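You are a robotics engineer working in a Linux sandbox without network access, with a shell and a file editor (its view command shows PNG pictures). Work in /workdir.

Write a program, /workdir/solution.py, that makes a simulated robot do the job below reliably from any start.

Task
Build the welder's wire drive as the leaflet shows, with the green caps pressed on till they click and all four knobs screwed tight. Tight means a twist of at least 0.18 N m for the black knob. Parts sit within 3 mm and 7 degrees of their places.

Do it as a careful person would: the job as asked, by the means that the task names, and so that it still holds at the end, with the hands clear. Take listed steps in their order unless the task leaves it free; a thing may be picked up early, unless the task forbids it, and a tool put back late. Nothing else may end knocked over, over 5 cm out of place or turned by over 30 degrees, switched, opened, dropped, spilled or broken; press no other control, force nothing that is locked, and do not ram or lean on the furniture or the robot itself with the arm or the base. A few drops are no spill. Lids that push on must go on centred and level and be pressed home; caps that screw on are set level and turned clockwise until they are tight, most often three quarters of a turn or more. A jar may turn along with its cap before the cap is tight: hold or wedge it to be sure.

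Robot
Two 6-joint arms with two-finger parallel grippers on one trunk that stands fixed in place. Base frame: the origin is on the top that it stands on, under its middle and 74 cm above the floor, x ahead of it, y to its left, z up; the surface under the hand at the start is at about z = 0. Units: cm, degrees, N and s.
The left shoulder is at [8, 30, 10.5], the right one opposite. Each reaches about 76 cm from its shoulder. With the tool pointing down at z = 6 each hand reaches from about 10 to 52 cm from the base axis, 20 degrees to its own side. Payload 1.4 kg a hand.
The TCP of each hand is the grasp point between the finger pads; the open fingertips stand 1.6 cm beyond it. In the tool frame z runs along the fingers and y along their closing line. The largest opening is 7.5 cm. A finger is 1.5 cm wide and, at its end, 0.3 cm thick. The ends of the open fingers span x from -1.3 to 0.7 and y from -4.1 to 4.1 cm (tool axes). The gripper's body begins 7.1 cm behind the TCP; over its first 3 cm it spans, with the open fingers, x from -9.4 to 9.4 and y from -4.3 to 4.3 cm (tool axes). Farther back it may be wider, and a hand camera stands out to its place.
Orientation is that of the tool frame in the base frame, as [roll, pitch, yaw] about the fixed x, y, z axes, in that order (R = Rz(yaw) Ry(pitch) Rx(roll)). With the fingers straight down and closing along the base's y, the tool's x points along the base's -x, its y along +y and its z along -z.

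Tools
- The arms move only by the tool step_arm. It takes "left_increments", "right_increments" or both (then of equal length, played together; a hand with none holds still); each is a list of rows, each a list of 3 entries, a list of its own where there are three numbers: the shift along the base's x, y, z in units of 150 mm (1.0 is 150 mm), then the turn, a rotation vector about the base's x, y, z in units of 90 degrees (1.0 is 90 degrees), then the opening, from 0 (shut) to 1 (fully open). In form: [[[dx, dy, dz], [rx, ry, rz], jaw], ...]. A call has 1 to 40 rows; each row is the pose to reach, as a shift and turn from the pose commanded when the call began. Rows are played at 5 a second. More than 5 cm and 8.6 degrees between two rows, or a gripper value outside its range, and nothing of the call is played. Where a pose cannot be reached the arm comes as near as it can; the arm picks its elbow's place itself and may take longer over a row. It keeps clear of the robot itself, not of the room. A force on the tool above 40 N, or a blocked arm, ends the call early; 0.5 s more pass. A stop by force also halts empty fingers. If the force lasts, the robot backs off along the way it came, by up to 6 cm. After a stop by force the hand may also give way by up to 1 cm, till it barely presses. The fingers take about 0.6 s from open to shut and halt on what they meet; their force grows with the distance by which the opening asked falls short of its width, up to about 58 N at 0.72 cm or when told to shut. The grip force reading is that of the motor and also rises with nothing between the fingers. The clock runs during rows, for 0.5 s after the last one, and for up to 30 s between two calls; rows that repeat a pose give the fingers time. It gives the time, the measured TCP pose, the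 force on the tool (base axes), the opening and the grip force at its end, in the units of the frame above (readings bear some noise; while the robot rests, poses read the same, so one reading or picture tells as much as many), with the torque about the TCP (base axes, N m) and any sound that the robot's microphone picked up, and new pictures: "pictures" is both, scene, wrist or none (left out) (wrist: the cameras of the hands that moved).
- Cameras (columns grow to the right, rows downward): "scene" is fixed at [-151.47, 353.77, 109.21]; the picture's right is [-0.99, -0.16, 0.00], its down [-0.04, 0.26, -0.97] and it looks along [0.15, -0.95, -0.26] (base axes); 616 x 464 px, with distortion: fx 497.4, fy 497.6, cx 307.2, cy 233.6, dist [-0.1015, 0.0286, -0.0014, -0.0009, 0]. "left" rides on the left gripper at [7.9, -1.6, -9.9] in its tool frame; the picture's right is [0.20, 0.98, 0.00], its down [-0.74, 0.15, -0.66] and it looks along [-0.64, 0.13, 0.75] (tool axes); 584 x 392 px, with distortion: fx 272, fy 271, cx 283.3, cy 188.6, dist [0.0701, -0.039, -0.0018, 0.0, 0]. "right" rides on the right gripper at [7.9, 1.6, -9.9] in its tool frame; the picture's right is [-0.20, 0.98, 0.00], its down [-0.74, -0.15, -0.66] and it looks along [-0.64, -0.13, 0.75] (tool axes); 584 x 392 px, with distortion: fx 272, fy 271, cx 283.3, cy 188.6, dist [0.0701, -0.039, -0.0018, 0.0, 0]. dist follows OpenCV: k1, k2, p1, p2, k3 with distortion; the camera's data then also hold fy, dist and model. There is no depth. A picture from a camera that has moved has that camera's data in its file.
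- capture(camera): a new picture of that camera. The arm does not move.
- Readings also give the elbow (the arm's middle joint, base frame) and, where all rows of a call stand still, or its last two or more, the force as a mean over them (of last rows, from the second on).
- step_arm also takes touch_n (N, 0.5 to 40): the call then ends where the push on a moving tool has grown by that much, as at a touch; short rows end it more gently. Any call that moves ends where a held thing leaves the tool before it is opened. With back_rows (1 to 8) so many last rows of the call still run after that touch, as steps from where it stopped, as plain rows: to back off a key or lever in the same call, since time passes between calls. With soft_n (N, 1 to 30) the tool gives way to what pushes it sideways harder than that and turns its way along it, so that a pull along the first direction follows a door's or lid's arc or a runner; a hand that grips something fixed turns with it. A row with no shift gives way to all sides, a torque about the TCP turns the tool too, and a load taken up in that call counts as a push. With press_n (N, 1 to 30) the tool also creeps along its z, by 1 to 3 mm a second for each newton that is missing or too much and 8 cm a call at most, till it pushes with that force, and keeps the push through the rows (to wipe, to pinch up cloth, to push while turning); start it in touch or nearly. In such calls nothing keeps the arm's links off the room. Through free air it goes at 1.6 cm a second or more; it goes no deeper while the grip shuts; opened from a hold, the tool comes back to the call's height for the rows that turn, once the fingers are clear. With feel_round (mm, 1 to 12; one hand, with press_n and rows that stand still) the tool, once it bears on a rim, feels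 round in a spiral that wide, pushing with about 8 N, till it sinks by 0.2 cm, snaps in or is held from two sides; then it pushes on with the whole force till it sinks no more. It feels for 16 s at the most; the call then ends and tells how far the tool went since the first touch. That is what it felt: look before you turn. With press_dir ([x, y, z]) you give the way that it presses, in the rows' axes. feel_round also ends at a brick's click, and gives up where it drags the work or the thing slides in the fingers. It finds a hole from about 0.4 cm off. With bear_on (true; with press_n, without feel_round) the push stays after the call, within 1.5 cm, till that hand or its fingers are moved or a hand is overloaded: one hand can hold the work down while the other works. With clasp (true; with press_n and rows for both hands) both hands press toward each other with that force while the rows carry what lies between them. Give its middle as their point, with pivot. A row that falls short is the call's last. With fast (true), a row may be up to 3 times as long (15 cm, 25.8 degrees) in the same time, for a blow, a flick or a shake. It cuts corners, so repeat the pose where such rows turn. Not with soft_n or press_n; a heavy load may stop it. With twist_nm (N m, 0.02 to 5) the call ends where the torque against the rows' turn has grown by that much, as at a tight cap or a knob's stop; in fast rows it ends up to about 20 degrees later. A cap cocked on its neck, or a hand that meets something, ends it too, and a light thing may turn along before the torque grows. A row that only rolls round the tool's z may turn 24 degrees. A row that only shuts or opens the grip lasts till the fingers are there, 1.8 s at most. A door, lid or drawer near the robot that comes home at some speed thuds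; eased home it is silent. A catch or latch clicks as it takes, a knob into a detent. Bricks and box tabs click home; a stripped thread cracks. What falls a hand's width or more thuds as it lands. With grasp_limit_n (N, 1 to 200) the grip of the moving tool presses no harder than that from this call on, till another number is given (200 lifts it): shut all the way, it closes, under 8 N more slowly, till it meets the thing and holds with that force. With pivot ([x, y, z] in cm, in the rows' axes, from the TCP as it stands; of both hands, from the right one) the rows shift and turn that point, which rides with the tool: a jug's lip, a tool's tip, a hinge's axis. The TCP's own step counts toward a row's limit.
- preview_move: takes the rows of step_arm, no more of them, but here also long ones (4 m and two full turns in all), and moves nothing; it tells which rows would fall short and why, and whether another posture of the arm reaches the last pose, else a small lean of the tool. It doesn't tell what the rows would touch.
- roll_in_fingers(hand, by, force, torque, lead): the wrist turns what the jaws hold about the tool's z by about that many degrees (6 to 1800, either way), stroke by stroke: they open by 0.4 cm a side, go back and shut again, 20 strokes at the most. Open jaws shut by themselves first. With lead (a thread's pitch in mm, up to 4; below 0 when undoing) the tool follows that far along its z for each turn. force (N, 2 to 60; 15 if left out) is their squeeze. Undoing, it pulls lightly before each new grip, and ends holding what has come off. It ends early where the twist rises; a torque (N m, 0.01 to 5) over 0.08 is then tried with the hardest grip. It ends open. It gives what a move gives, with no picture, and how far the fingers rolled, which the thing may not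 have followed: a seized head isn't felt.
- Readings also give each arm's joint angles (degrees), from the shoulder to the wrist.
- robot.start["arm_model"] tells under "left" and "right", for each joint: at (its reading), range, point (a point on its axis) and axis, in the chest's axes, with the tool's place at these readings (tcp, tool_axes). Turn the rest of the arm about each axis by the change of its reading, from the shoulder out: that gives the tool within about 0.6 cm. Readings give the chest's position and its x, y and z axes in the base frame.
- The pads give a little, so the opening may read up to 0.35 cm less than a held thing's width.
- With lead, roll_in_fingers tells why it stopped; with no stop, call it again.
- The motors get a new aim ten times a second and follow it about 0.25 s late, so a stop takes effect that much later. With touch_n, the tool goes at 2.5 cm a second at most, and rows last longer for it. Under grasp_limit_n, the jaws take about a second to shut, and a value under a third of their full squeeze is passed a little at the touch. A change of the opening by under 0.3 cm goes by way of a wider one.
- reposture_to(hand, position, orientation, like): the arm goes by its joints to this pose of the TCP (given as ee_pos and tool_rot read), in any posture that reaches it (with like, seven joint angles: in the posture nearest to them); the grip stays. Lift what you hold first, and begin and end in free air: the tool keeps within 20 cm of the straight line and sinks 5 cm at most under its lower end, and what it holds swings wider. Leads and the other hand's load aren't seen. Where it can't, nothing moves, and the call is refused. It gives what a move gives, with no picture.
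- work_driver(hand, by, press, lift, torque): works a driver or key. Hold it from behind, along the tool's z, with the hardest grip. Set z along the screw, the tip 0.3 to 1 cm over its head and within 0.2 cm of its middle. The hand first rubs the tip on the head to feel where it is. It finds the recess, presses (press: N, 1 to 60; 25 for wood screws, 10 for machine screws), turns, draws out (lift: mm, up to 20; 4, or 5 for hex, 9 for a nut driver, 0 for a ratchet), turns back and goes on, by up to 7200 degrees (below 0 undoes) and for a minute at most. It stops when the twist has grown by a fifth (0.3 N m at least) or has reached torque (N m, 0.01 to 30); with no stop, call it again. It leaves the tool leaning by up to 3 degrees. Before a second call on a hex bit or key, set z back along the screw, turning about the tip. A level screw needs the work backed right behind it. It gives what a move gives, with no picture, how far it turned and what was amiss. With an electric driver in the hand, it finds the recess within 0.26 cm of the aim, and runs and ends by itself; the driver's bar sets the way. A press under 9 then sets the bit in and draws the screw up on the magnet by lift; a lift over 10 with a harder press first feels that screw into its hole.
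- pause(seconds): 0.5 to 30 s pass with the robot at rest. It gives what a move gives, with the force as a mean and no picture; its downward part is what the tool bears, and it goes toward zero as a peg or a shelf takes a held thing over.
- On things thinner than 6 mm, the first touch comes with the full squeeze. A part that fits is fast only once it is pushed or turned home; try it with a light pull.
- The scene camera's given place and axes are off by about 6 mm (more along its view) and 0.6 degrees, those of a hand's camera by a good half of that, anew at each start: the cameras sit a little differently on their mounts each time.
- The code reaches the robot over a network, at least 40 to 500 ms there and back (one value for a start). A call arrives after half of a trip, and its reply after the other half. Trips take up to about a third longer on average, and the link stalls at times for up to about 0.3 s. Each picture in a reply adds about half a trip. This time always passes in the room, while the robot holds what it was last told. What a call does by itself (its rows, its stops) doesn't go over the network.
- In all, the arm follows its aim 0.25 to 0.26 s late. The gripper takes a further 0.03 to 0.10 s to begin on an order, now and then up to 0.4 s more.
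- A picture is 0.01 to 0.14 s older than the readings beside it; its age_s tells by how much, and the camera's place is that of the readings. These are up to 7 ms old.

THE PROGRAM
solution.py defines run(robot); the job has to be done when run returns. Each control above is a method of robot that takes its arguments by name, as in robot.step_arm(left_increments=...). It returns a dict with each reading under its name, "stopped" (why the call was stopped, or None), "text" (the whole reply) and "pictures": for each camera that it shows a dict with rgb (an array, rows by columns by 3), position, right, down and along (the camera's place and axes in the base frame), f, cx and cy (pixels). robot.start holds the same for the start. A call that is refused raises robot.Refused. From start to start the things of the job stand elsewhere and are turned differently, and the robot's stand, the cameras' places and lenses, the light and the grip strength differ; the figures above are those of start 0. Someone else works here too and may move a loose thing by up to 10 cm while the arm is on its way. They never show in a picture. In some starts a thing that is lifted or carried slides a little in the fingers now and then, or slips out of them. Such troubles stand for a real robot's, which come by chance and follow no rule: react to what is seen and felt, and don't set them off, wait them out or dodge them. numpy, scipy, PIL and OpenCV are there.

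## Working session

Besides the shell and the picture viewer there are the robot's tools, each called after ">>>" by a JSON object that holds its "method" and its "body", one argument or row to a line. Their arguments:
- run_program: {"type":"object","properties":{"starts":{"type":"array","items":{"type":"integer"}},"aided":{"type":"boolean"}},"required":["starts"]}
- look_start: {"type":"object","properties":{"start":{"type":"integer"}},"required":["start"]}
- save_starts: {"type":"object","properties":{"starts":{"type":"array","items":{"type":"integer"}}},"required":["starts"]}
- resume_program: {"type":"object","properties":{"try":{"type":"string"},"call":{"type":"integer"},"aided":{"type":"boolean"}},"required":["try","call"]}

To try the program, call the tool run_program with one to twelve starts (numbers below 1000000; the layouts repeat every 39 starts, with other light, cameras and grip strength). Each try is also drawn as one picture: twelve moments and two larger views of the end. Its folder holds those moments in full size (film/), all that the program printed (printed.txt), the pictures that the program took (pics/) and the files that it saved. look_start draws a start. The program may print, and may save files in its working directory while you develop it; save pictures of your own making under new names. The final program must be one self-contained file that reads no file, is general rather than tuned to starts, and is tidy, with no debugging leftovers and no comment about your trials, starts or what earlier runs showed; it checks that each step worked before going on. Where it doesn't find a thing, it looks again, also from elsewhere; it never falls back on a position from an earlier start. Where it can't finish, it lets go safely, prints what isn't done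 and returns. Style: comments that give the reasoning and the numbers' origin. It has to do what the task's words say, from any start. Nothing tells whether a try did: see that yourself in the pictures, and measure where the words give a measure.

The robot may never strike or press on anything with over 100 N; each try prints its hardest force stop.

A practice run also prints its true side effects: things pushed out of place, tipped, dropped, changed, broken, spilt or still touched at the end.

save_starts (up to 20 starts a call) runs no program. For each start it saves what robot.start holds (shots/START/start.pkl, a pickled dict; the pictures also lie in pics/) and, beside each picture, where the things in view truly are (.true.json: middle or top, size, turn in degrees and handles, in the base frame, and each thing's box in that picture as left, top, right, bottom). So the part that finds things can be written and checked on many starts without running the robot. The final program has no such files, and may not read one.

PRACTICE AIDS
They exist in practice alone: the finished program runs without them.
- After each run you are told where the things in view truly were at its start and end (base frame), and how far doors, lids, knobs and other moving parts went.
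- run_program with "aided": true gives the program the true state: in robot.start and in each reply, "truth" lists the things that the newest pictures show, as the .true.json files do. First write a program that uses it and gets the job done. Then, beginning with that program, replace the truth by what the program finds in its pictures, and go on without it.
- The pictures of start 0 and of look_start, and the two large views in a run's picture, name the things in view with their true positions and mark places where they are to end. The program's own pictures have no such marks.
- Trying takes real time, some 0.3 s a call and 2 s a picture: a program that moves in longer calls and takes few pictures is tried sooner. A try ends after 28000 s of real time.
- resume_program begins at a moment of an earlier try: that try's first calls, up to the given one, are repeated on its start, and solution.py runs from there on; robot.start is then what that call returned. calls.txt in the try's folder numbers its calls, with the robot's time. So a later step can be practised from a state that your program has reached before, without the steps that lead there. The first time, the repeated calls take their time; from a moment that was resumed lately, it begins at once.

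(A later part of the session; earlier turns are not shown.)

>>> {"method": "run_program", "body": {
  "starts": [167,169,171,179,186,188,185,156,158,163,165,177],
  "aided": false
}}

```text
start 167: the program ran to its end; ended at 1698 s after 6408 calls; force stops 0; side effects: none; picture: runs/040_start167/film.png
truly, at the start (base frame, cm): white drive gear middle [30.3, 7.0, 0.6], turned 93.0 degrees; grooved steel roller middle [38.4, -14.6, 1.5], turned 119.0 degrees; blue pressure arm middle [39.2, 3.8, 2.2], turned 79.0 degrees; red tensioner middle [23.4, 4.8, 1.0], turned -5.0 degrees; blue pressure arm middle [47.6, -51.2, 2.6], turned -173.0 degrees; brass pinion middle [24.1, -4.6, 2.1], turned 87.0 degrees; black knob middle [52.2, -2.1, 0.9], turned -42.0 degrees; black knob middle [41.9, -61.5, 1.8], turned -52.0 degrees; wire drive body middle [33.5, -35.0, 4.9], turned -90.0 degrees; contact tip box middle [53.5, 20.0, 1.4], turned -90.0 degrees; orange spatter blanket middle [24.5, 38.9, 2.3], its own corners [[22.6, 40.0, 0.1], [19.7, 25.6, 2.7], [24.0, 37.9, 6.7], [31.9, 54.5, 0.6]], 24% lying open; leaflet middle [62.5, -35.0, 13.3], turned -90.0 degrees; drive parts board middle [34.5, -10.0, 0.5], turned -90.0 degrees; gas nozzle box middle [61.5, 20.0, 1.8], turned -90.0 degrees; blanket weight middle [32.4, 58.5, 2.3], turned -90.0 degrees; drive roller box middle [69.5, 20.0, 1.6], turned -90.0 degrees
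truly, at the end (base frame, cm): brass pinion middle [26.8, -35.0, 7.4], turned -16.0 degrees; wire drive body middle [33.4, -35.0, 4.9], turned -90.0 degrees; leaflet middle [62.5, -35.0, 13.3], turned -90.0 degrees; drive parts board middle [34.5, -10.0, 0.5], turned -90.0 degrees; orange spatter blanket middle [24.5, 38.9, 2.3], its own corners [[22.6, 40.0, 0.1], [19.7, 25.6, 2.7], [24.0, 37.9, 6.7], [31.9, 54.5, 0.6]], 24% lying open
truly, parts that move: brown carton left bottom flap turns from 90 (shut) to 0 (open) degrees: 0 at the start, 0 to 0 on the way, 0 at the end; brown carton front bottom flap turns from 90 (shut) to 0 (open) degrees: 0 at the start, 0 to 0 on the way, 0 at the end; brown carton left top flap turns from 90 (shut) to 0 (open) degrees: 0 at the start, 0 to 0 on the way, 0 at the end; brown carton left wall turns from 90 (shut) to 0 (open) degrees: 2 at the start, 2 to 2 on the way, 2 at the end; brown carton back bottom flap turns from 90 (shut) to 0 (open) degrees: 0 at the start, 0 to 0 on the way, 0 at the end; brown carton back wall turns from 90 (shut) to 0 (open) degrees: 178 at the start, 178 to 178 on the way, 178 at the end; brown carton back top flap turns from 90 (shut) to 0 (open) degrees: 0 at the start, 0 to 0 on the way, 0 at the end
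EXC dev limit

start 169: the program ran to its end; ended at 1892 s after 1435 calls; force stops 0; side effects: none; picture: runs/040_start169/film.png
truly, at the start (base frame, cm): white drive gear middle [46.5, 27.8, 1.5], turned -118.0 degrees; grooved steel roller middle [47.6, 17.5, 1.1], turned 20.0 degrees; blue pressure arm middle [27.2, 49.9, 1.7], turned -177.0 degrees; red tensioner middle [39.3, -30.9, 1.9], turned -138.0 degrees; black pressure roller middle [33.0, -31.9, 1.3], turned -43.0 degrees; brass pinion middle [46.3, 45.3, 1.2], turned 71.0 degrees; black knob middle [35.0, 34.4, 1.8], turned 123.0 degrees; black knob middle [47.9, 11.5, 0.9], turned -38.0 degrees; drive parts board middle [34.5, 30.0, 0.5], turned -90.0 degrees; drive parts board middle [33.5, -20.5, 0.5], turned -92.0 degrees; red tape gun middle [50.9, -45.0, 2.9], turned 0.0 degrees; wire drive body middle [33.5, 5.0, 4.9], turned -90.0 degrees; leaflet middle [61.9, 7.9, 13.3], turned -91.0 degrees; contact tip box middle [53.5, 60.0, 1.4], turned -90.0 degrees; gas nozzle box middle [61.5, 60.0, 1.8], turned -90.0 degrees; drive roller box middle [69.5, 60.0, 1.6], turned -90.0 degrees
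truly, at the end (base frame, cm): white drive gear middle [29.2, 8.6, 6.8], turned 45.0 degrees; grooved steel roller middle [29.2, 8.6, 8.0], turned 48.0 degrees; blue pressure arm middle [34.3, 10.9, 7.9], turned -120.0 degrees; red tensioner middle [36.8, 8.6, 7.2], turned -90.0 degrees; black pressure roller middle [32.9, 8.4, 8.0], turned -26.0 degrees; yellow wire guide middle [31.1, -2.5, 7.6], turned 90.0 degrees; white drive gear middle [29.3, 1.4, 6.8], turned 120.0 degrees; grooved steel roller middle [29.3, 1.5, 8.0], turned -62.0 degrees; blue pressure arm middle [34.4, -1.0, 7.9], turned 120.0 degrees; red tensioner middle [36.8, 1.4, 7.2], turned -91.0 degrees; black pressure roller middle [33.0, 1.4, 8.0], turned -8.0 degrees; yellow wire guide middle [31.2, 12.6, 7.6], turned -90.0 degrees; brass pinion middle [26.7, 5.0, 7.4], turned -3.0 degrees; orange middle guide middle [31.2, 5.0, 7.6], turned 89.0 degrees; green axle cap middle [32.9, 8.5, 9.4], turned 27.0 degrees; black knob middle [29.3, 8.6, 9.6], turned 164.0 degrees
ALL DONE

start 171: the program ran to its end; ended at 2004 s after 1158 calls; force stops 0; side effects: none; picture: runs/040_start171/film.png
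truly, at the start (base frame, cm): white drive gear middle [38.8, 24.7, 0.6], turned -42.0 degrees; blue pressure arm middle [12.4, 7.4, 1.7], turned -29.0 degrees; yellow wire guide middle [54.2, 15.3, 1.4], turned 68.0 degrees; blue pressure arm middle [43.1, -40.6, 2.6], turned 9.0 degrees; brass pinion middle [23.3, 27.3, 1.2], turned -162.0 degrees; orange middle guide middle [45.6, -36.1, 2.3], turned -138.0 degrees; green axle cap middle [51.6, 26.5, 0.7], turned 178.0 degrees; black knob middle [35.8, -30.6, 1.8], turned -159.0 degrees; black knob middle [50.5, -32.1, 1.4], turned -94.0 degrees; drive parts board middle [34.5, -40.0, 0.5], turned -90.0 degrees; wire drive body middle [33.5, -15.0, 4.9], turned -90.0 degrees; contact tip box middle [53.5, 40.0, 1.4], turned -90.0 degrees; drive parts board middle [34.5, 10.0, 0.5], turned -90.0 degrees; gas nozzle box middle [61.5, 40.0, 1.8], turned -90.0 degrees; leaflet middle [62.5, -15.0, 13.3], turned -90.0 degrees; drive roller box middle [69.5, 40.0, 1.6], turned -90.0 degrees
truly, at the end (base frame, cm): white drive gear middle [29.3, -11.3, 6.8], turned 149.0 degrees; blue pressure arm middle [34.4, -9.0, 7.9], turned -120.0 degrees; red tensioner middle [36.8, -11.4, 7.2], turned -89.0 degrees; black pressure roller middle [33.0, -11.5, 8.0], turned -130.0 degrees; yellow wire guide middle [31.2, -7.4, 7.6], turned -90.0 degrees; red tensioner middle [36.8, -18.6, 7.2], turned -90.0 degrees; brass pinion middle [26.8, -15.0, 7.4], turned 109.0 degrees; green axle cap middle [33.0, -11.5, 9.4], turned 119.0 degrees; black knob middle [35.7, -6.8, 9.5], turned -27.0 degrees; black knob middle [35.7, -23.2, 9.5], turned -143.0 degrees; wire drive body middle [33.5, -15.0, 4.9], turned -90.0 degrees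; drive parts board middle [34.5, -40.0, 0.5], turned -90.0 degrees; leaflet middle [62.5, -15.0, 13.3], turned -90.0 degrees
truly, parts that move: brown carton left bottom flap turns from 90 (shut) to 0 (open) degrees: 0 at the start, 0 to 0 on the way, 0 at the end; brown carton front bottom flap turns from 90 (shut) to 0 (open) degrees: 0 at the start, 0 to 0 on the way, 0 at the end; brown carton back bottom flap turns from 90 (shut) to 0 (open) degrees: 0 at the start, 0 to 0 on the way, 0 at the end
ALL DONE

start 179: the program ran to its end; ended at 1141 s after 585 calls; force stops 0; side effects: none; picture: runs/040_start179/film.png
truly, at the start (base frame, cm): red tensioner middle [32.0, -26.7, 1.9], turned 69.0 degrees; blue pressure arm middle [58.5, -72.1, 1.7], turned -123.0 degrees; black knob middle [48.2, -37.0, 0.9], turned -169.0 degrees; black knob middle [47.0, -25.8, 1.8], turned 174.0 degrees; black knob middle [47.8, -53.1, 0.9], turned -131.0 degrees; drive parts board middle [34.5, -20.0, 0.5], turned -90.0 degrees; orange spatter blanket middle [24.5, 28.9, 2.3], its own corners [[22.6, 30.0, 0.1], [19.7, 15.6, 2.7], [24.0, 27.9, 6.7], [31.9, 44.5, 0.6]], 24% lying open; wire drive body middle [33.5, -45.0, 4.9], turned -90.0 degrees; blanket weight middle [32.4, 48.5, 2.3], turned -90.0 degrees; leaflet middle [61.6, -43.1, 13.3], turned -89.0 degrees; contact tip box middle [53.5, 10.0, 1.4], turned -90.0 degrees; red blanket tray middle [58.0, 45.0, 1.5], turned -90.0 degrees; blanket weight middle [25.1, 49.3, 2.3], turned -90.0 degrees; blanket weight middle [17.9, 48.5, 2.3], turned -90.0 degrees; gas nozzle box middle [61.5, 10.0, 1.8], turned -90.0 degrees; weight rack middle [21.5, 57.5, 0.9], turned -90.0 degrees
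truly, at the end (base frame, cm): orange spatter blanket middle [24.5, 28.9, 2.3], its own corners [[22.6, 30.0, 0.1], [19.7, 15.6, 2.7], [24.0, 27.9, 6.7], [31.9, 44.5, 0.6]], 24% lying open; wire drive body middle [33.5, -45.0, 4.9], turned -90.0 degrees; drive parts board middle [34.5, -20.0, 0.5], turned -90.0 degrees; blanket weight middle [32.4, 48.5, 2.3], turned -90.0 degrees; leaflet middle [61.6, -43.1, 13.3], turned -89.0 degrees
truly, parts that move: brown carton left bottom flap turns from 90 (shut) to 0 (open) degrees: 0 at the start, 0 to 0 on the way, 0 at the end; brown carton left wall turns from 90 (shut) to 0 (open) degrees: 2 at the start, 2 to 2 on the way, 2 at the end; brown carton back bottom flap turns from 90 (shut) to 0 (open) degrees: 0 at the start, 0 to 0 on the way, 0 at the end; brown carton back wall turns from 90 (shut) to 0 (open) degrees: 178 at the start, 178 to 178 on the way, 178 at the end; brown carton left top flap turns from 90 (shut) to 0 (open) degrees: 0 at the start, 0 to 0 on the way, 0 at the end; brown carton back top flap turns from 90 (shut) to 0 (open) degrees: 0 at the start, 0 to 0 on the way, 0 at the end
EXC dev limit

start 186: the program ran to its end; ended at 1843 s after 1397 calls; force stops 0; side effects: none; picture: runs/040_start186/film.png
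truly, at the start (base frame, cm): white drive gear middle [24.6, -12.8, 1.5], turned 151.0 degrees; yellow wire guide middle [51.0, -1.5, 0.6], turned 76.0 degrees; white drive gear middle [38.1, -72.2, 1.2], turned 175.0 degrees; grooved steel roller middle [51.7, -66.4, 0.6], turned 31.0 degrees; blue pressure arm middle [11.7, -64.7, 1.7], turned 73.0 degrees; red tensioner middle [13.2, -56.4, 1.0], turned -74.0 degrees; black pressure roller middle [36.4, -58.4, 1.5], turned -163.0 degrees; yellow wire guide middle [19.1, -40.4, 1.4], turned -25.0 degrees; orange middle guide middle [35.6, -54.0, 2.3], turned -162.0 degrees; green axle cap middle [11.5, -39.8, 0.7], turned 28.0 degrees; black knob middle [46.1, -63.2, 1.8], turned 77.0 degrees; black knob middle [41.5, -50.9, 1.8], turned 14.0 degrees; contact tip box middle [53.5, 20.0, 1.4], turned -90.0 degrees; orange spatter blanket middle [24.5, 38.9, 2.3], its own corners [[22.6, 40.0, 0.1], [19.7, 25.6, 2.7], [24.0, 37.9, 6.7], [31.9, 54.5, 0.6]], 24% lying open; drive parts board middle [34.5, -60.0, 0.5], turned -90.0 degrees; gas nozzle box middle [61.5, 20.0, 1.8], turned -90.0 degrees
truly, at the end (base frame, cm): orange spatter blanket middle [24.5, 38.9, 2.3], its own corners [[22.6, 40.0, 0.1], [19.7, 25.6, 2.7], [24.0, 37.9, 6.7], [31.9, 54.5, 0.6]], 24% lying open; wire drive body middle [33.2, -35.0, 4.9], turned -92.0 degrees
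ALL DONE

start 188: the program ran to its end; ended at 1760 s after 1202 calls; force stops 0; side effects: none; picture: runs/040_start188/film.png
truly, at the start (base frame, cm): white drive gear middle [11.5, -15.6, 0.6], turned -128.0 degrees; grooved steel roller middle [6.4, -47.6, 0.6], turned 155.0 degrees; blue pressure arm middle [39.5, -21.9, 2.6], turned 15.0 degrees; red tensioner middle [45.8, 1.8, 1.0], turned -142.0 degrees; black pressure roller middle [20.0, -1.0, 0.6], turned 125.0 degrees; yellow wire guide middle [28.1, -8.0, 2.3], turned 127.0 degrees; white drive gear middle [32.4, -55.5, 1.5], turned -45.0 degrees; grooved steel roller middle [42.8, -46.4, 0.6], turned -177.0 degrees; blue pressure arm middle [34.6, -63.8, 2.6], turned -89.0 degrees; red tensioner middle [45.8, -58.5, 0.8], turned -120.0 degrees; black pressure roller middle [22.3, -67.5, 1.5], turned 100.0 degrees; yellow wire guide middle [16.1, -72.6, 2.3], turned -25.0 degrees; brass pinion middle [31.6, 0.8, 1.2], turned 113.0 degrees; orange middle guide middle [45.6, -80.0, 1.4], turned -143.0 degrees; green axle cap middle [32.9, -11.8, 1.6], turned -42.0 degrees; black knob middle [42.0, -30.9, 0.9], turned 174.0 degrees
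truly, at the end (base frame, cm): white drive gear middle [24.3, -43.6, 6.8], turned 105.0 degrees; grooved steel roller middle [24.2, -43.6, 8.0], turned 178.0 degrees; blue pressure arm middle [29.3, -46.0, 7.9], turned 124.0 degrees; red tensioner middle [31.8, -36.4, 7.2], turned -90.0 degrees; black pressure roller middle [28.0, -36.5, 8.0], turned 71.0 degrees; yellow wire guide middle [26.2, -32.4, 7.6], turned -90.0 degrees; white drive gear middle [24.3, -36.4, 6.8], turned 104.0 degrees; grooved steel roller middle [24.4, -36.4, 8.0], turned -108.0 degrees; blue pressure arm middle [29.4, -34.0, 7.9], turned -120.0 degrees; red tensioner middle [31.8, -43.6, 7.2], turned -91.0 degrees; black pressure roller middle [27.7, -43.7, 8.0], turned 170.0 degrees; yellow wire guide middle [26.2, -47.6, 7.6], turned 89.0 degrees; brass pinion middle [21.7, -40.0, 7.4], turned 33.0 degrees; orange middle guide middle [26.2, -40.0, 7.6], turned -90.0 degrees; green axle cap middle [28.0, -36.5, 9.4], turned -98.0 degrees; black knob middle [30.7, -31.8, 9.5], turned 167.0 degrees
ALL DONE

start 185: the program ran to its end; ended at 1990 s after 1071 calls; force stops 0; side effects: none; picture: runs/040_start185/film.png
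truly, at the start (base frame, cm): white drive gear middle [17.9, -51.1, 0.6], turned -66.0 degrees; grooved steel roller middle [19.3, -9.5, 1.1], turned -79.0 degrees; blue pressure arm middle [37.1, -19.1, 2.6], turned -131.0 degrees; red tensioner middle [50.7, -27.9, 0.8], turned -114.0 degrees; black pressure roller middle [55.1, -12.5, 0.6], turned -9.0 degrees; yellow wire guide middle [36.8, -4.3, 1.4], turned -153.0 degrees; grooved steel roller middle [39.0, -76.6, 1.5], turned -13.0 degrees; blue pressure arm middle [10.1, -73.7, 1.7], turned 162.0 degrees; red tensioner middle [38.4, -71.3, 1.9], turned 73.0 degrees; black pressure roller middle [46.2, -62.4, 1.5], turned 142.0 degrees; yellow wire guide middle [41.9, -61.0, 2.3], turned 72.0 degrees; brass pinion middle [11.2, -14.9, 1.2], turned -174.0 degrees; orange middle guide middle [32.5, -78.3, 2.3], turned -95.0 degrees; green axle cap middle [18.4, -22.5, 0.7], turned 64.0 degrees; black knob middle [37.8, -26.3, 1.8], turned -62.0 degrees; black knob middle [44.4, -4.3, 0.9], turned 119.0 degrees
truly, at the end (base frame, cm): white drive gear middle [29.3, -41.3, 6.8], turned 180.0 degrees; grooved steel roller middle [29.3, -41.4, 8.0], turned 132.0 degrees; blue pressure arm middle [34.3, -51.0, 7.9], turned 119.0 degrees; red tensioner middle [36.9, -48.6, 7.2], turned -91.0 degrees; black pressure roller middle [33.0, -41.6, 8.0], turned -42.0 degrees; yellow wire guide middle [31.2, -52.6, 7.6], turned 89.0 degrees; white drive gear middle [29.3, -48.5, 6.8], turned -30.0 degrees; grooved steel roller middle [29.3, -48.5, 8.0], turned 34.0 degrees; blue pressure arm middle [34.4, -39.0, 7.9], turned -120.0 degrees; red tensioner middle [36.8, -41.5, 7.2], turned -90.0 degrees; black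 pressure roller middle [33.0, -48.4, 8.0], turned 132.0 degrees; yellow wire guide middle [31.2, -37.4, 7.6], turned -90.0 degrees; brass pinion middle [26.7, -45.0, 7.4], turned 135.0 degrees; orange middle guide middle [31.2, -45.0, 7.6], turned -90.0 degrees; green axle cap middle [32.9, -41.5, 9.4], turned 64.0 degrees; black knob middle [35.7, -36.8, 9.5], turned -95.0 degrees
ALL DONE

start 156: the program ran to its end; ended at 2072 s after 1092 calls; force stops 0; side effects: none; picture: runs/040_start156/film.png
truly, at the start (base frame, cm): blue pressure arm middle [8.9, 44.4, 1.7], turned -110.0 degrees; red tensioner middle [52.1, 42.8, 1.0], turned -75.0 degrees; yellow wire guide middle [40.8, 56.1, 1.4], turned 104.0 degrees; blue pressure arm middle [44.6, -23.5, 1.7], turned 12.0 degrees; brass pinion middle [29.0, 51.7, 1.9], turned -30.0 degrees; black knob middle [49.2, 55.6, 0.9], turned -47.0 degrees; black knob middle [36.0, -12.4, 1.8], turned -17.0 degrees; drive parts board middle [34.5, 40.0, 0.5], turned -90.0 degrees; red tape gun middle [50.9, -35.0, 2.9], turned 0.0 degrees; wire drive body middle [33.5, 15.0, 4.9], turned -90.0 degrees; drive parts board middle [33.8, -9.3, 0.5], turned -91.0 degrees; leaflet middle [62.9, 9.6, 13.3], turned -91.0 degrees; contact tip box middle [53.5, 70.0, 1.4], turned -90.0 degrees
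truly, at the end (base frame, cm): grooved steel roller middle [29.3, 11.4, 8.0], turned 63.0 degrees; blue pressure arm middle [34.4, 21.0, 7.9], turned -120.0 degrees; red tensioner middle [36.8, 18.6, 7.2], turned -90.0 degrees; black pressure roller middle [33.0, 18.4, 8.0], turned 147.0 degrees; white drive gear middle [29.3, 11.4, 6.8], turned -45.0 degrees; blue pressure arm middle [34.4, 8.9, 7.9], turned 122.0 degrees; red tensioner middle [36.9, 11.4, 7.2], turned -91.0 degrees; black pressure roller middle [32.9, 11.4, 8.0], turned 129.0 degrees; yellow wire guide middle [31.2, 7.3, 8.2], turned -90.0 degrees; brass pinion middle [26.7, 15.0, 7.4], turned -126.0 degrees; green axle cap middle [32.9, 18.5, 9.4], turned -152.0 degrees; black knob middle [35.7, 23.2, 9.5], turned -113.0 degrees; black knob middle [29.3, 11.4, 9.6], turned 165.0 degrees; black knob middle [35.7, 6.8, 9.5], turned -8.0 degrees; wire drive body middle [33.5, 15.0, 4.9], turned -90.0 degrees; drive parts board middle [34.5, 40.0, 0.5], turned -90.0 degrees
ALL DONE

start 158: the program ran to its end; ended at 2393 s after 1502 calls; force stops 0; side effects: none; picture: runs/040_start158/film.png
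truly, at the start (base frame, cm): white drive gear middle [17.4, -11.5, 0.6], turned -53.0 degrees; grooved steel roller middle [49.2, 6.4, 0.6], turned 134.0 degrees; blue pressure arm middle [47.9, -14.9, 2.6], turned -70.0 degrees; yellow wire guide middle [39.7, -12.3, 2.3], turned -14.0 degrees; white drive gear middle [17.1, -28.2, 0.6], turned -51.0 degrees; grooved steel roller middle [51.7, -71.3, 0.6], turned 163.0 degrees; blue pressure arm middle [32.8, -67.1, 2.6], turned -6.0 degrees; yellow wire guide middle [48.6, -46.4, 0.6], turned -19.0 degrees; brass pinion middle [48.1, -5.9, 2.1], turned -36.0 degrees; black knob middle [48.6, -26.2, 0.9], turned -103.0 degrees; wire drive body middle [33.5, -35.0, 4.9], turned -90.0 degrees; contact tip box middle [53.5, 20.0, 1.4], turned -90.0 degrees; orange spatter blanket middle [24.5, 38.9, 2.3], its own corners [[22.6, 40.0, 0.1], [19.7, 25.6, 2.7], [24.0, 37.9, 6.7], [31.9, 54.5, 0.6]], 24% lying open; leaflet middle [62.5, -35.0, 13.3], turned -90.0 degrees; drive parts board middle [34.5, -10.0, 0.5], turned -90.0 degrees; gas nozzle box middle [61.5, 20.0, 1.8], turned -90.0 degrees
truly, at the end (base frame, cm): wire drive body middle [33.5, -35.0, 4.9], turned -90.0 degrees; orange spatter blanket middle [24.5, 38.9, 2.3], its own corners [[22.6, 40.0, 0.1], [19.7, 25.6, 2.7], [24.0, 37.9, 6.7], [31.9, 54.5, 0.6]], 24% lying open; leaflet middle [62.5, -35.0, 13.3], turned -90.0 degrees; contact tip box middle [53.5, 20.0, 1.4], turned -90.0 degrees
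truly, parts that move: brown carton back wall turns from 90 (shut) to 0 (open) degrees: 178 at the start, 178 to 178 on the way, 178 at the end; brown carton left bottom flap turns from 90 (shut) to 0 (open) degrees: 0 at the start, 0 to 0 on the way, 0 at the end; brown carton left wall turns from 90 (shut) to 0 (open) degrees: 2 at the start, 2 to 2 on the way, 2 at the end; brown carton back bottom flap turns from 90 (shut) to 0 (open) degrees: 0 at the start, 0 to 0 on the way, 0 at the end
ALL DONE

start 163: the program ran to its end; ended at 2222 s after 1111 calls; force stops 0; side effects: none; picture: runs/040_start163/film.png
truly, at the start (base frame, cm): grooved steel roller middle [31.0, 37.4, 0.6], turned -123.0 degrees; blue pressure arm middle [42.3, 11.1, 2.6], turned -107.0 degrees; red tensioner middle [21.8, 36.4, 1.0], turned 103.0 degrees; black pressure roller middle [35.6, 21.7, 1.5], turned -161.0 degrees; white drive gear middle [37.6, -30.4, 1.5], turned 83.0 degrees; blue pressure arm middle [29.6, -39.4, 2.6], turned -77.0 degrees; red tensioner middle [42.1, -45.2, 1.0], turned 108.0 degrees; black pressure roller middle [29.1, -46.8, 0.6], turned -99.0 degrees; brass pinion middle [39.8, 30.5, 2.1], turned -13.0 degrees; orange middle guide middle [49.4, -23.6, 0.6], turned 94.0 degrees; black knob middle [34.6, -36.1, 1.8], turned 73.0 degrees; drive parts board middle [34.1, -29.1, 0.5], turned -89.0 degrees; drive parts board middle [34.5, 20.0, 0.5], turned -90.0 degrees; contact tip box middle [53.5, 50.0, 1.4], turned -90.0 degrees; wire drive body middle [33.5, -5.0, 4.9], turned -90.0 degrees; red tape gun middle [50.9, -55.0, 2.9], turned 0.0 degrees
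truly, at the end (base frame, cm): white drive gear middle [29.2, -1.4, 6.8], turned 180.0 degrees; grooved steel roller middle [29.3, -1.4, 8.0], turned 177.0 degrees; blue pressure arm middle [34.4, 1.0, 7.9], turned -120.0 degrees; red tensioner middle [36.9, -1.5, 7.2], turned -90.0 degrees; black pressure roller middle [32.9, -1.6, 8.0], turned 179.0 degrees; yellow wire guide middle [31.2, 2.6, 7.6], turned -89.0 degrees; brass pinion middle [26.8, -5.0, 7.4], turned -77.0 degrees; orange middle guide middle [31.2, -5.0, 7.6], turned -90.0 degrees; black knob middle [35.7, 3.2, 9.5], turned 39.0 degrees; black knob middle [29.3, -1.4, 9.6], turned -165.0 degrees; green axle cap middle [32.9, -1.5, 9.4], turned -124.0 degrees; drive parts board middle [34.1, -29.0, 0.5], turned -89.0 degrees; drive parts board middle [34.6, 20.0, 0.5], turned -90.0 degrees
truly, parts that move: brown carton back wall turns from 90 (shut) to 0 (open) degrees: 178 at the start, 178 to 178 on the way, 178 at the end; brown carton left bottom flap turns from 90 (shut) to 0 (open) degrees: 0 at the start, 0 to 0 on the way, 0 at the end; brown carton left wall turns from 90 (shut) to 0 (open) degrees: 2 at the start, 2 to 2 on the way, 2 at the end
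ALL DONE

start 165: the program ran to its end; ended at 1888 s after 1158 calls; force stops 0; side effects: none; picture: runs/040_start165/film.png
truly, at the start (base frame, cm): white drive gear middle [15.1, 18.0, 0.6], turned -166.0 degrees; grooved steel roller middle [35.7, 1.2, 1.5], turned 124.0 degrees; blue pressure arm middle [41.6, 16.2, 2.6], turned 34.0 degrees; red tensioner middle [46.0, -5.5, 1.0], turned -14.0 degrees; black pressure roller middle [20.8, 20.3, 1.5], turned -178.0 degrees; yellow wire guide middle [51.9, 12.1, 1.4], turned -52.0 degrees; white drive gear middle [18.7, -19.6, 0.6], turned -27.0 degrees; grooved steel roller middle [40.6, -46.9, 1.5], turned 97.0 degrees; blue pressure arm middle [43.4, -31.7, 2.6], turned -54.0 degrees; red tensioner middle [52.0, -45.5, 1.0], turned -21.0 degrees; brass pinion middle [18.6, 6.6, 1.2], turned -135.0 degrees; orange middle guide middle [39.8, -53.6, 1.4], turned 77.0 degrees; green axle cap middle [50.5, 20.7, 0.8], turned -88.0 degrees; black knob middle [33.0, 13.4, 1.8], turned 118.0 degrees; black knob middle [49.2, 27.2, 0.9], turned -48.0 degrees; green axle cap middle [22.9, -30.4, 1.6], turned -78.0 degrees
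truly, at the end (base frame, cm): white drive gear middle [29.3, -11.3, 6.8], turned 135.0 degrees; grooved steel roller middle [29.3, -18.7, 8.0], turned 126.0 degrees; blue pressure arm middle [34.4, -9.0, 7.9], turned -120.0 degrees; red tensioner middle [36.8, -18.6, 7.2], turned -91.0 degrees; black pressure roller middle [32.9, -18.6, 8.0], turned 93.0 degrees; yellow wire guide middle [31.2, -7.4, 7.6], turned -90.0 degrees; white drive gear middle [29.3, -18.6, 6.8], turned 120.0 degrees; grooved steel roller middle [29.4, -11.4, 8.0], turned 146.0 degrees; blue pressure arm middle [34.4, -21.0, 7.9], turned 121.0 degrees; red tensioner middle [36.9, -11.4, 7.2], turned -90.0 degrees; black pressure roller middle [32.9, -11.5, 8.0], turned 71.0 degrees; yellow wire guide middle [31.2, -22.6, 7.6], turned 90.0 degrees; brass pinion middle [26.7, -15.0, 7.4], turned -174.0 degrees; orange middle guide middle [31.2, -15.0, 7.6], turned -90.0 degrees; green axle cap middle [32.9, -18.5, 9.4], turned -170.0 degrees; black knob middle [35.7, -6.8, 9.5], turned 78.0 degrees
ALL DONE

start 177: the program ran to its end; ended at 2236 s after 1262 calls; force stops 0; side effects: none; picture: runs/040_start177/film.png
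truly, at the start (base frame, cm): white drive gear middle [30.8, 38.0, 1.5], turned -37.0 degrees; grooved steel roller middle [30.5, 22.0, 1.5], turned 80.0 degrees; blue pressure arm middle [50.9, 32.1, 2.1], turned 119.0 degrees; red tensioner middle [47.4, 19.3, 1.9], turned -48.0 degrees; yellow wire guide middle [40.2, 20.3, 2.3], turned 88.0 degrees; white drive gear middle [19.3, 7.2, 0.6], turned -173.0 degrees; grooved steel roller middle [33.8, -33.0, 0.6], turned 173.0 degrees; blue pressure arm middle [32.3, -20.4, 2.6], turned -174.0 degrees; black pressure roller middle [44.9, -31.3, 1.2], turned 170.0 degrees; orange middle guide middle [36.9, -27.5, 2.3], turned 178.0 degrees; black knob middle [46.4, 13.2, 0.9], turned -24.0 degrees; drive parts board middle [34.5, 30.0, 0.5], turned -90.0 degrees; drive parts board middle [36.3, -19.4, 0.5], turned -92.0 degrees; red tape gun middle [50.9, -45.0, 2.9], turned 0.0 degrees; wire drive body middle [33.5, 5.0, 4.9], turned -90.0 degrees; leaflet middle [62.5, 5.0, 13.3], turned -90.0 degrees
truly, at the end (base frame, cm): white drive gear middle [29.3, 1.4, 6.8], turned -135.0 degrees; grooved steel roller middle [29.2, 8.6, 8.0], turned -30.0 degrees; blue pressure arm middle [34.3, 11.0, 7.9], turned -120.0 degrees; red tensioner middle [36.8, 1.4, 7.2], turned -90.0 degrees; black pressure roller middle [32.9, 1.5, 8.0], turned -157.0 degrees; yellow wire guide middle [31.2, 12.6, 7.6], turned -90.0 degrees; white drive gear middle [29.3, 8.6, 6.8], turned 44.0 degrees; grooved steel roller middle [29.2, 1.4, 8.0], turned 88.0 degrees; red tensioner middle [36.9, 8.6, 7.2], turned -89.0 degrees; black pressure roller middle [33.0, 8.4, 8.0], turned -101.0 degrees; brass pinion middle [26.7, 5.0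, 7.4], turned -144.0 degrees; orange middle guide middle [31.2, 5.0, 7.6], turned -91.0 degrees; green axle cap middle [32.9, 8.5, 9.5], turned 135.0 degrees; black knob middle [29.3, 8.6, 9.6], turned -179.0 degrees; black knob middle [35.7, 13.2, 9.5], turned -51.0 degrees; green axle cap middle [32.9, 1.5, 9.4], turned 175.0 degrees
truly, parts that move: brown carton left bottom flap turns from 90 (shut) to 0 (open) degrees: 0 at the start, 0 to 0 on the way, 0 at the end; brown carton front bottom flap turns from 90 (shut) to 0 (open) degrees: 0 at the start, 0 to 0 on the way, 0 at the end; brown carton back bottom flap turns from 90 (shut) to 0 (open) degrees: 0 at the start, 0 to 0 on the way, 0 at the end
ALL DONE
```

```bash
cd /workdir && cat tr.sh && ./tr.sh '040*' | cut -c1-900
```

```text
#!/bin/sh
for f in runs/$1/log.txt; do echo "== $f" | sed 's/runs.//;s/.log.txt//' | tr '\n' ' '; grep -E "TROUBLE|BODY MOVED|LOST|COCKED| comb " $f | grep -v "if s.last" | awk '{n=$1; $1=$2=$3=""; sub(/TROUBLE /,""); gsub(/ the /," "); gsub(/^ +/,""); s=substr($0,1,52); if(s==p){c++} else {if(c>1)printf "x%d",c; printf " | %s:%s",n,s; c=1}; p=s} END{if(c>1)printf "x%d",c; print ""}'; done
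== 040_start156  | 298:yellow does not sit right | 379:orange does not go in | 430:steel is not in fingers as it should be | 431:LOST steel [17.54 12.98 4.84] | 455:steel does not sit right
== 040_start158  | 153:arm is not where it wasx2 | 525:fingers missed capx2 | 866:knob is not where it wasx3
== 040_start163 
== 040_start165  | 347:orange does not go in | 475:steel does not go in
== 040_start167  | 442:there is no way to take cap | 448:fingers missed cap | 450:there is no way to take capx2 | 469:fingers missed cap | 471:there is no way to take capx7 | 495:fingers missed cap | 497:there is no way to take capx2 | 512:fingers missed cap | 514:there is no way to take cap | 520:fingers missed cap | 524:there is no way to take capx4 | 538:fingers missed cap | 540:there is no way to take cap | 551:fingers missed cap
== 040_start169  | 192:tensioner is not where it was | 913:knob does not go in
== 040_start171  | 53:pinion is not where it was | 689:knob does not get tight
== 040_start177  | 207:tensioner cannot be put in as it is held
== 040_start179  | 353:there is no way to take steel | 355:steel is not where it was | 357:there is no way to take steelx2 | 429:steel is not where it wasx2 | 439:there is no way to take steel | 441:steel is not where it was | 454:fingers missed steel | 456:there is no way to take steelx16
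== 040_start185 
== 040_start186  | 935:body does not show as it should | 974:BODY MOVED
== 040_start188  | 121:arm is not where it wasx2
```

```bash
cd /workdir && grep -n "RESULT\|STATE" runs/040_start156/log.txt | cut -c1-170
```

```text
2:49 151s c30 STATE 151.2 call 49
18:69 185s c33   RESULT pinion sup 0.57 off 0.04 turn 0.1 
19:69 185s c33 STATE 185.3 call 69
36:93 221s c37   RESULT gear sup 0.54 off 0.12 turn 0.5 
37:93 221s c37 STATE 220.6 call 93
55:122 263s c41   RESULT gear sup 0.58 off 0.06 turn 0.1 
56:122 263s c41 STATE 263.2 call 122
73:143 302s c46   RESULT arm sup 0.60 off 0.04 turn 0.5 
74:143 302s c46 STATE 301.5 call 147
80:161 335s c48 STATE 335.1 call 165
97:189 380s c52   RESULT arm sup 0.55 off 0.04 turn 0.9 
98:189 380s c52 STATE 379.6 call 193
112:210 413s c56   RESULT tensioner sup 0.67 off 0.03 turn 0.9 
113:210 413s c56 STATE 412.7 call 214
127:233 447s c58   RESULT tensioner sup 0.67 off 0.00 turn 0.3 
128:233 447s c58 STATE 447.1 call 237
142:252 490s c63   RESULT yellow sup 0.60 off 0.09 turn 1.1 
143:252 490s c63 STATE 490.5 call 285
150:272 535s c68 STATE 535.1 call 327
164:298 576s c70   RESULT yellow sup 0.37 off 0.19 turn 12.1 
166:298 576s c70 STATE 575.6 call 353
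192:332 626s c72   RESULT yellow sup 0.50 off 0.12 turn 6.7 
193:332 626s c72 STATE 625.9 call 387
267:422 775s c77   RESULT orange sup 0.63 off 0.06 turn 1.4 
268:422 775s c77 STATE 775.1 call 477
290:455 842s c84   RESULT steel sup 0.60 off 0.05 turn 15.1 
292:455 842s c84 STATE 842.0 call 514
313:488 891s c88   RESULT steel sup 0.55 off 0.04 turn 1.5 
314:488 891s c88 STATE 891.3 call 547
340:527 966s c92   RESULT steel sup 0.58 off 0.09 turn 4.0 
341:527 966s c92 STATE 965.8 call 586
360:553 1007s c97   RESULT roller sup 0.60 off 0.03 turn 1.6 
361:553 1007s c97 STATE 1007.4 call 620
380:577 1044s c101   RESULT roller sup 0.58 off 0.03 turn 0.7 
381:577 1044s c101 STATE 1044.1 call 648
394:596 1077s c104 STATE 1077.3 call 667
425:633 1135s c106   RESULT cap sup 0.76 off 0.12 turn 0.5 
426:633 1135s c106 STATE 1135.1 call 704
433:643 1149s c107   RESULT cap sup 0.79 off 0.04 turn 1.2 
434:643 1149s c107 STATE 1148.8 call 714
448:665 1182s c110   RESULT knob sup 0.61 off 0.11 turn 0.9 
449:665 1182s c110 STATE 1181.5 call 736
479:744 1387s c111 STATE 1386.6 call 815
493:770 1425s c113   RESULT knob sup 0.56 off 0.14 turn 0.8 
494:770 1425s c113 STATE 1424.6 call 841
512:828 1604s c114 STATE 1604.0 call 899
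526:852 1640s c116   RESULT knob sup 0.69 off 0.03 turn 0.4 
527:852 1640s c116 STATE 1639.5 call 923
560:936 1850s c117 STATE 1849.7 call 1007
574:955 1879s c119   RESULT knob sup 0.68 off 0.04 turn 0.9 
575:955 1879s c119 STATE 1878.6 call 1026
```

```bash
cd /workdir && sed -n '143,341p' runs/040_start156/log.txt | cut -c1-150 | grep -v "  down\|  body\|plan" | head -130; cat src/k_seats.py; cat see.py
```

```text
252 490s c63 STATE 490.5 call 285
255 504s c65 approach yellow [  9.35 -20.78   1.33] 0 right cost 9.3 lean 7 score 7.8 [  1.29 179.57] True 
257 512s c68 approach yellow [  9.35 -20.78   1.33] 0 right cost 9.2 lean 8 score 9.5 [0.   0.55] True 
261 519s c68   at grasp [-0.04  0.    0.1 ]
264 522s c68   hold w 3.90 sup [0.62 0.64] [-0.11  0.03  0.03] [ 0.05 -0.74  1.83]
266 526s c68   hold w 3.90 sup [0.62 0.61] [ 0.01  0.   -0.02] [-0.05 -0.05  0.06]
268 530s c68   set down [23.84 -4.45  0.76] [-0.02 -0.05 -0.13] [-0.7, -1.2, 0.0]
272 535s c68 STATE 535.1 call 327
275 545s c69 approach yellow [24.01 -4.26  2.18] 0 left cost 3.8 lean 8 score 12.2 [0.19 2.19] False 
281 554s c69   at grasp [-0.02  0.01  0.1 ]
284 558s c69   hold w 1.14 sup [0.6  0.61] [-0.1   0.06  0.12] [-0.05 -0.67  1.98]
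284 558s c69 fit_in cost 0.6 lean 7 [ 44.  17.  90.  67.  81. -44.]
286 562s c69   hold w 1.14 sup [0.51 0.52] [ 0.01 -0.02 -0.02] [-0.11 -0.12 -0.53]
286 562s c69   part [-0.3   0.16  1.8 ] tilt 0.1 
291 568s c69   above [0.03 0.   1.17]
293 570s c69   hold w 1.14 sup [0.54 0.56] [ 0.02 -0.   -0.02] [-0.05 -0.1  -0.47]
293 570s c69   part [ 0.06 -0.02  0.47] tilt 0.1 
298 576s c70   RESULT yellow sup 0.37 off 0.19 turn 12.1 
298 576s c70 TROUBLE the yellow does not sit right
298 576s c70 STATE 575.6 call 353
301 586s c71 approach yellow [29.3   6.6   7.62] 0 right cost 8.3 lean 25 score 12.2 [0.56 8.23] False 
305 593s c71   at grasp [-0.02  0.04 -0.04]
307 596s c71   pull 0.61 [-0.8, -0.7, -1.2]
310 600s c71   hold w 1.11 sup [0.26 0.35] [ 0.97  0.04 -0.47] [-0.28 22.29 -0.74]
310 600s c71 fit_in cost 10.8 lean 52 [ 46.  13. 109.  15.  57. -31.]
312 602s c71   hold w 1.11 sup [0.29 0.29] [-0.03  0.01 -0.01] [-0.25  0.01 -0.18]
312 602s c71   part [0.28 0.02 1.49] tilt 1.1 
314 606s c71   above [0.01 0.   1.07]
316 607s c71   hold w 1.11 sup [0.3  0.42] [-0.09 -0.01 -0.04] [-0.32 10.27 -0.03]
316 607s c71   part [-0.39  0.07  0.67] tilt 9.7 
319 610s c71   hold w 1.11 sup [0.31 0.32] [0.14 0.02 0.06] [-0.24 -0.05 -0.07]
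319 610s c71   part [-0.27  0.16  1.74] tilt 10.7 
322 615s c71   above [ 0.01 -0.02  1.14]
324 618s c71     rub 0.60 0.13 [ 0.13 -0.08 -0.55] [-0.02  0.66  0.13] [-2.9, -1.9, 1.5]
324 618s c71   felt [ 0.25 -0.05  0.06] [-2.9, -1.9, 1.5] [0.3  0.24 0.15]
327 620s c72   hold w 1.11 sup [0.33 0.36] [ 0.04 -0.01  0.05] [-0.01 -0.01  0.03]
327 620s c72   part [-0.15 -0.04  0.  ] tilt 2.0 
332 626s c72   RESULT yellow sup 0.50 off 0.12 turn 6.7 
332 626s c72 STATE 625.9 call 387
335 636s c73 approach orange [12.43 -4.95  1.32] 0 left cost 3.7 lean 8 score 14.2 [0.1  1.12] False 
338 642s c73   at grasp [-0.06 -0.1   0.01]
341 645s c73   hold w 1.11 sup [0.61 0.64] [-0.07  0.03  0.14] [0.5  0.45 0.84]
341 645s c73 fit_in cost 0.9 lean 8 [ 33.   5. 105.  65.  80. -56.]
343 649s c73   hold w 1.11 sup [0.56 0.61] [ 0.01 -0.    0.01] [-0.02  0.03 -0.2 ]
343 649s c73   part [-0.05  0.06  1.98] tilt 0.4 
345 652s c73   above [-0.03  0.01  1.16]
347 653s c73   hold w 1.11 sup [0.56 0.57] [ 0.07 -0.   -0.01] [ 0.   -0.06  0.05]
347 653s c74   part [-0.08 -0.08  0.37] tilt 0.2 
349 656s c74   hold w 1.11 sup [0.53 0.57] [-0.04 -0.   -0.05] [-0.    0.06 -0.16]
349 656s c74   part [-0.05  0.03  1.68] tilt 0.4 
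351 658s c74   above [-0.01 -0.    1.07]
353 660s c74   hold w 1.11 sup [0.45 0.59] [-0.1   0.04  0.01] [-0.14 -7.15 -0.32]
353 660s c74   part [-0.38 -0.06  0.01] tilt 7.2 
356 663s c74   hold w 1.11 sup [0.48 0.59] [ 0.09 -0.02  0.05] [ 0.17  4.92 -0.11]
356 663s c74   part [-0.17  0.01  1.91] tilt 2.2 
360 669s c74   above [0.01 0.02 1.03]
362 672s c74     rub 0.60 0.08 [ 0.08  0.11 -0.02] [-0.   0.   0.2] [-1.5, 1.2, 3.9]
363 673s c74     rub 0.65 0.09 [-0.1  -0.   -0.06] [-0.85 -1.25 -0.  ] [1.5, -0.1, 5.5]
364 675s c74     rub 0.69 0.08 [-0.01 -0.1  -0.04] [0.39 0.15 0.38] [-2.2, 1.3, 4.0]
365 677s c74     rub 0.76 0.15 [ 0.04  0.16 -0.05] [-0.93 -1.02 -0.14] [-0.1, -1.2, 4.7]
366 679s c74     rub 0.79 0.35 [-0.04 -0.35 -0.05] [ 0.34 -0.88  0.42] [-1.5, 2.2, 2.7]
367 682s c74     rub 0.73 0.12 [ 0.2  -0.01 -0.02] [-0.89 -0.14  0.03] [-0.3, -1.9, 5.6]
368 684s c74     rub 0.79 0.20 [-0.09 -0.28 -0.02] [-0.29 -1.92  0.18] [2.6, 0.2, 4.1]
369 686s c74     rub 0.82 0.29 [ 0.29 -0.06 -0.05] [-0.31 -0.18  0.23] [-1.9, 0.2, 3.1]
370 688s c74     rub 0.81 0.00 [-0.04 -0.06 -0.01] [-1.46 -1.8  -0.2 ] [5.2, -2.7, 4.3]
371 690s c74     rub 0.96 0.21 [ 0.07 -0.21 -0.06] [0.29 0.25 0.36] [-1.0, 1.2, 3.2]
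372 693s c74     rub 1.00 0.23 [ 0.04  0.25 -0.04] [-1.64 -1.55 -0.24] [1.5, -3.2, 4.1]
373 696s c74     rub 1.05 0.39 [-0.11 -0.37 -0.03] [ 0.71 -1.5   0.4 ] [-1.0, 3.0, 2.4]
374 698s c74     rub 1.02 0.45 [ 0.34  0.31 -0.03] [-1.49 -0.44 -0.22] [-1.3, -2.1, 4.7]
375 701s c74     rub 0.97 0.31 [-0.2  -0.29 -0.06] [-0.39 -1.91 -0.02] [1.8, 1.9, 2.7]
376 703s c74     rub 1.00 0.44 [ 0.44  0.08 -0.04] [-0.39  0.06 -0.  ] [-2.9, -0.4, 2.3]
377 706s c75     rub 0.97 0.06 [-0.04  0.05 -0.04] [-1.49 -2.48 -0.3 ] [2.0, -1.1, 3.3]
378 706s c75   hold w 1.11 sup [0.52 0.53] [ 0.03 -0.   -0.05] [-0.03  0.07  0.19]
378 706s c75   part [-0.07 -0.42  0.51] tilt 3.4 
379 708s c75 TROUBLE the orange does not go in
382 715s c75   hold w 1.11 sup [0.53 0.54] [ 0.04 -0.01  0.08] [-0.14 -0.11 -0.54]
384 718s c75   set down [12.05 57.95  0.12] [ 0.05 -0.03  0.12] [0.3, -0.1, 3.8]
390 726s c76 approach orange [12.1  57.79  1.38] 0 left cost 4.9 lean 0 score 14.2 [0.18 1.32] False 
395 733s c76   at grasp [-0.12  0.08  0.  ]
398 737s c76   hold w 1.11 sup [0.56 0.57] [-0.19  0.03 -0.05] [-0.17  0.34 -0.48]
398 737s c76 fit_in cost 2.4 lean 0 [ 22.   1. 111.  68.  87. 111.]
400 742s c76   hold w 1.11 sup [0.58 0.6 ] [ 0.04  0.01 -0.02] [ 0.05 -0.06  0.13]
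400 742s c76   part [-0.03 -0.01  2.02] tilt 0.4 
402 745s c76   above [-0.04 -0.01  1.14]
404 748s c76     rub 0.60 0.14 [ 0.14 -0.03 -0.04] [-0.29  0.15 -0.31] [-2.6, 0.0, 3.7]
405 750s c76     rub 0.61 0.00 [-0.05 -0.09 -0.  ] [-0.84 -1.06  0.07] [2.7, 0.4, 5.5]
406 752s c76     rub 0.70 0.52 [ 0.23 -0.48 -0.03] [-0.5  -0.29 -0.28] [-4.5, 5.2, 2.1]
407 754s c76     rub 0.55 0.03 [ 0.15  0.07 -0.01] [-1.33 -0.9   0.06] [2.0, -2.1, 3.2]
408 756s c76     rub 0.64 0.58 [-0.06 -0.58 -0.04] [-1.03 -0.91  0.16] [-2.2, 2.4, 4.2]
409 758s c76     rub 0.46 0.25 [ 0.24  0.13 -0.03] [-1.13 -0.88 -0.14] [-0.4, 0.8, 1.9]
410 759s c76     rub 0.46 0.14 [-0.06 -0.19 -0.01] [-1.24 -0.96  0.27] [1.8, -0.5, 4.3]
411 761s c76     rub 0.52 0.14 [ 0.14 -0.09 -0.04] [-1.1  -0.39 -0.47] [-2.1, -0.4, 2.4]
412 763s c77     rub 0.59 0.18 [-0.18  0.03 -0.02] [-1.34 -1.11 -0.02] [1.7, -1.2, 2.8]
413 764s c77     rub 0.64 0.23 [-0.01 -0.3  -0.06] [-0.89 -0.05 -0.29] [-2.0, 2.0, 2.8]
414 766s c77     rub 0.68 0.42 [-0.05  0.42 -0.35] [-1.31 -0.37  0.13] [1.7, -1.6, 0.8]
414 766s c77   felt [-0.01  0.38  0.15] [1.7, -1.6, 0.8] [-1.35 -0.61  0.16]
417 769s c77   hold w 1.11 sup [0.41 0.48] [-0.01 -0.02 -0.01] [ 0.05 -0.06  0.04]
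417 769s c77   part [ 0.08  0.03 -0.18] tilt 0.9 
422 775s c77   RESULT orange sup 0.63 off 0.06 turn 1.4 
422 775s c77 STATE 775.1 call 477
425 789s c80 approach steel [17.57 12.93  0.49] 0 left cost 4.7 lean 0 score 11.1 [0.12 5.01] False 
427 793s c80   at grasp [-0.03  0.06 -0.05]
429 797s c80    >> stopped in row 5 (left hand): the held thing left the tool; the commanded pose is now the measured one | 
430 797s c80   hold w 0.00 sup [0.04 0.07] [-0.08  0.03 -0.04] [-0.   -0.11 -2.11]
430 797s c80 TROUBLE the steel is not in the fingers as it should be
431 798s c80 LOST steel [17.54 12.98  4.84]
433 807s c82 approach steel [15.6  21.96  0.49] 0 left cost 5.0 lean 0 score 12.4 [0.07 1.96] False 
436 812s c82   at grasp [-0.06  0.06 -0.02]
439 816s c82   hold w 3.60 sup [0.57 0.56] [ 0.05  0.01 -0.12] [-0.21 -0.6  -0.69]
439 816s c82 fit_in cost 1.3 lean 1 [ 15.  -6. 117.  68.  86. 103.]
441 825s c83   hold w 3.60 sup [0.69 0.68] [-0.    0.01  0.01] [-0.01 -0.05 -0.78]
441 825s c83   part [-0.24  0.16  3.61] tilt 0.5 
446 832s c83   above [0.05 0.03 2.84]
450 836s c83   hold w 3.60 sup [0.58 0.59] [ 0.03  0.   -0.05] [ 0.04 -0.1  -1.53]
450 836s c83   part [ 0.01 -0.03  0.13] tilt 0.3 
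455 842s c84   RESULT steel sup 0.60 off 0.05 turn 15.1 
455 842s c84 TROUBLE the steel does not sit right
455 842s c84 STATE 842.0 call 514
457 850s c86 approach steel [27.56 18.02  8.18] 0 left cost 8.0 lean 14 score 12.4 [ 0.59 14.48] False 
459 854s c87 approach steel [27.6  18.06  8.19] 0 left cost 5.7 lean 6 score 12.4 [0.07 1.91] False 
465 862s c87   at grasp [ 0.02 -0.03  0.15]
467 866s c87   pull 0.75 [0.9, 1.2, -1.1]
470 868s c87   hold w 3.57 sup [0.45 0.47] [ 0.03 -0.01  0.05] [-0.14  0.02  0.79]
470 868s c87 fit_in cost 1.4 lean 8 [ 36.   8. 102.  63.  89.  21.]
472 871s c87   hold w 3.57 sup [0.5  0.53] [ 0.02 -0.02 -0.04] [ 0.36 -0.08  3.2 ]
472 871s c87   part [-0.29 -0.01  3.55] tilt 0.6 
476 877s c87   above [ 0.04 -0.    2.88]
478 880s c87     rub 0.60 0.03 [ 0.03  0.02 -0.01] [-0.04  0.23 -0.01] [-2.4, 1.0, 2.7]
479 881s c87     rub 0.67 0.52 [-0.51  0.15 -0.36] [-0.37 -0.21 -0.24] [0.4, 1.3, 0.4]
479 881s c87   felt [-0.34  0.02  2.24] [0.4, 1.3, 0.4] [-0.5  -0.56 -0.27]


# ----------------------------------------------------------------------------
# The leaflet: each part's seat on the body, in the order of its steps.
# ----------------------------------------------------------------------------
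class Seat:
    """Where a part belongs: its pose on the body, or on the part of the seat `on`.

    `entry` is how far above that pose the part first meets its post or frame.
    """

    def __init__(self, kind, at, entry, turn=0.0, on=None):
        self.kind, self.T, self.entry, self.on = kind, pose(rot(Z, turn), at), entry, on
        self.part, self.done, self.fastenings, self.turns = None, False, 0, 0.0

    def pose(self, body):
        return (self.on.part.T if self.on else body) @ self.T


def leaflet():
    sides = [(side, np.array([1, side, 1])) for side in (1, -1)]
    # The stops leave an arm 2 degrees of play each way. Set back a little, it leaves room for its roller.
    arms = [Seat("arm", PIVOT_POST * flip, POST_TOP, (ARM_HEADING + 1) * side) for side, flip in sides]
    pin, pin_top = 5.5 * X, SHAPES["arm"].corners[:, 2].max()
    return [Seat("pinion", PINION_POST, PINION_POST_TOP),
            *(Seat("gear", DRIVE_POST * flip, POST_TOP) for _, flip in sides),
            *arms,
            *(Seat("tensioner", TENSIONER_FRAME * flip, 0.46) for _, flip in sides),
            *(Seat("yellow", OUTER_FRAME * flip, 0.72, -90 * side) for side, flip in sides),
            Seat("orange", MIDDLE_FRAME, 0.72, 90),
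            *(Seat("steel", DRIVE_POST * flip + 1.2 * Z, POST_TOP - 1.2) for _, flip in sides),
            *(Seat("roller", pin + 1.2 * Z, pin_top - 1.2, on=arm) for arm in arms),
            *(Seat("cap", pin + 2.5 * Z, pin_top - 2.5, on=arm) for arm in arms),
            *(Seat("knob", post * flip + THREAD_START * Z, POST_TOP - THREAD_START) for post in (DRIVE_POST, PIVOT_POST) for _, flip in sides)]
"""see.py run n1 n2 ... : pictures (nearest at/after call n) with overlays; z suffix zooms on the fingertips"""
from dev import *
run=sys.argv[1]; calls,notes=rec(run); ims=[]; zoom=False
for a in sys.argv[2:]:
    if a=='z': zoom=True; continue
    ns=range(int(a.split('-')[0]),int(a.split('-')[-1])+1) if '-' in a else [next(i for i in range(int(a),len(calls)) if calls[i][0]=='capture')]
    for n in ns:
        if n>=len(calls) or calls[n][0]!='capture': continue
        p=pic_of(calls[n]); N={t:d for _,t,d in notes if isinstance(d,dict) and d.get('n')==n}; items=[]; cam=np.eye(4)
        if 'sight' in N:
            d=N['sight']; cam=d['camera']; B=[(SHAPES[k],T,-.03) for k,T in d['built']]+[(gripper(round(d['w'],1),MIR[d['h']]),cam@inv(d['mount']),0)]
            if d['held'] is not None: items.append((SHAPES[d['seat'][0]],d['held'],B[-1:],(255,0,255))); B.append((SHAPES[d['seat'][0]],d['held'],0))
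            else: items.append((SHAPES[d['seat'][0]],d['seat'][1],B,(0,255,255)))
            items.append((BODY,d['body'],B,(0,255,0)))
        elif 'notice' in N:
            d=N['notice']; cam=d['camera']; items=[(SHAPES[x[0]],x[1],[],(255,0,255)) for x in d['loose']]+[(SHAPES[x[0]],x[1],[],(0,255,255)) for x in d['built']]
        elif 'hold' in N:
            d=N['hold']; cam=d['mount']; items=[(SHAPES[d['kind']],d['T'],[(gripper(round(d['w'],1),MIR[d['h']]),np.eye(4),0)],(255,0,255))]
        if os.environ.get('RAW'): items=[]
        im=draw(View(p,cam),p['rgb'],items,2 if zoom else 1,(170,50,400,270) if zoom else None,.8); cv2.putText(im,str(n),(3,16),0,.6,(0,255,255),2); ims.append(im)
if os.path.exists('pics/m.png'): os.remove('pics/m.png')
mont(ims,'pics/m.png',min(4 if zoom else 3,len(ims)),1,False)
```

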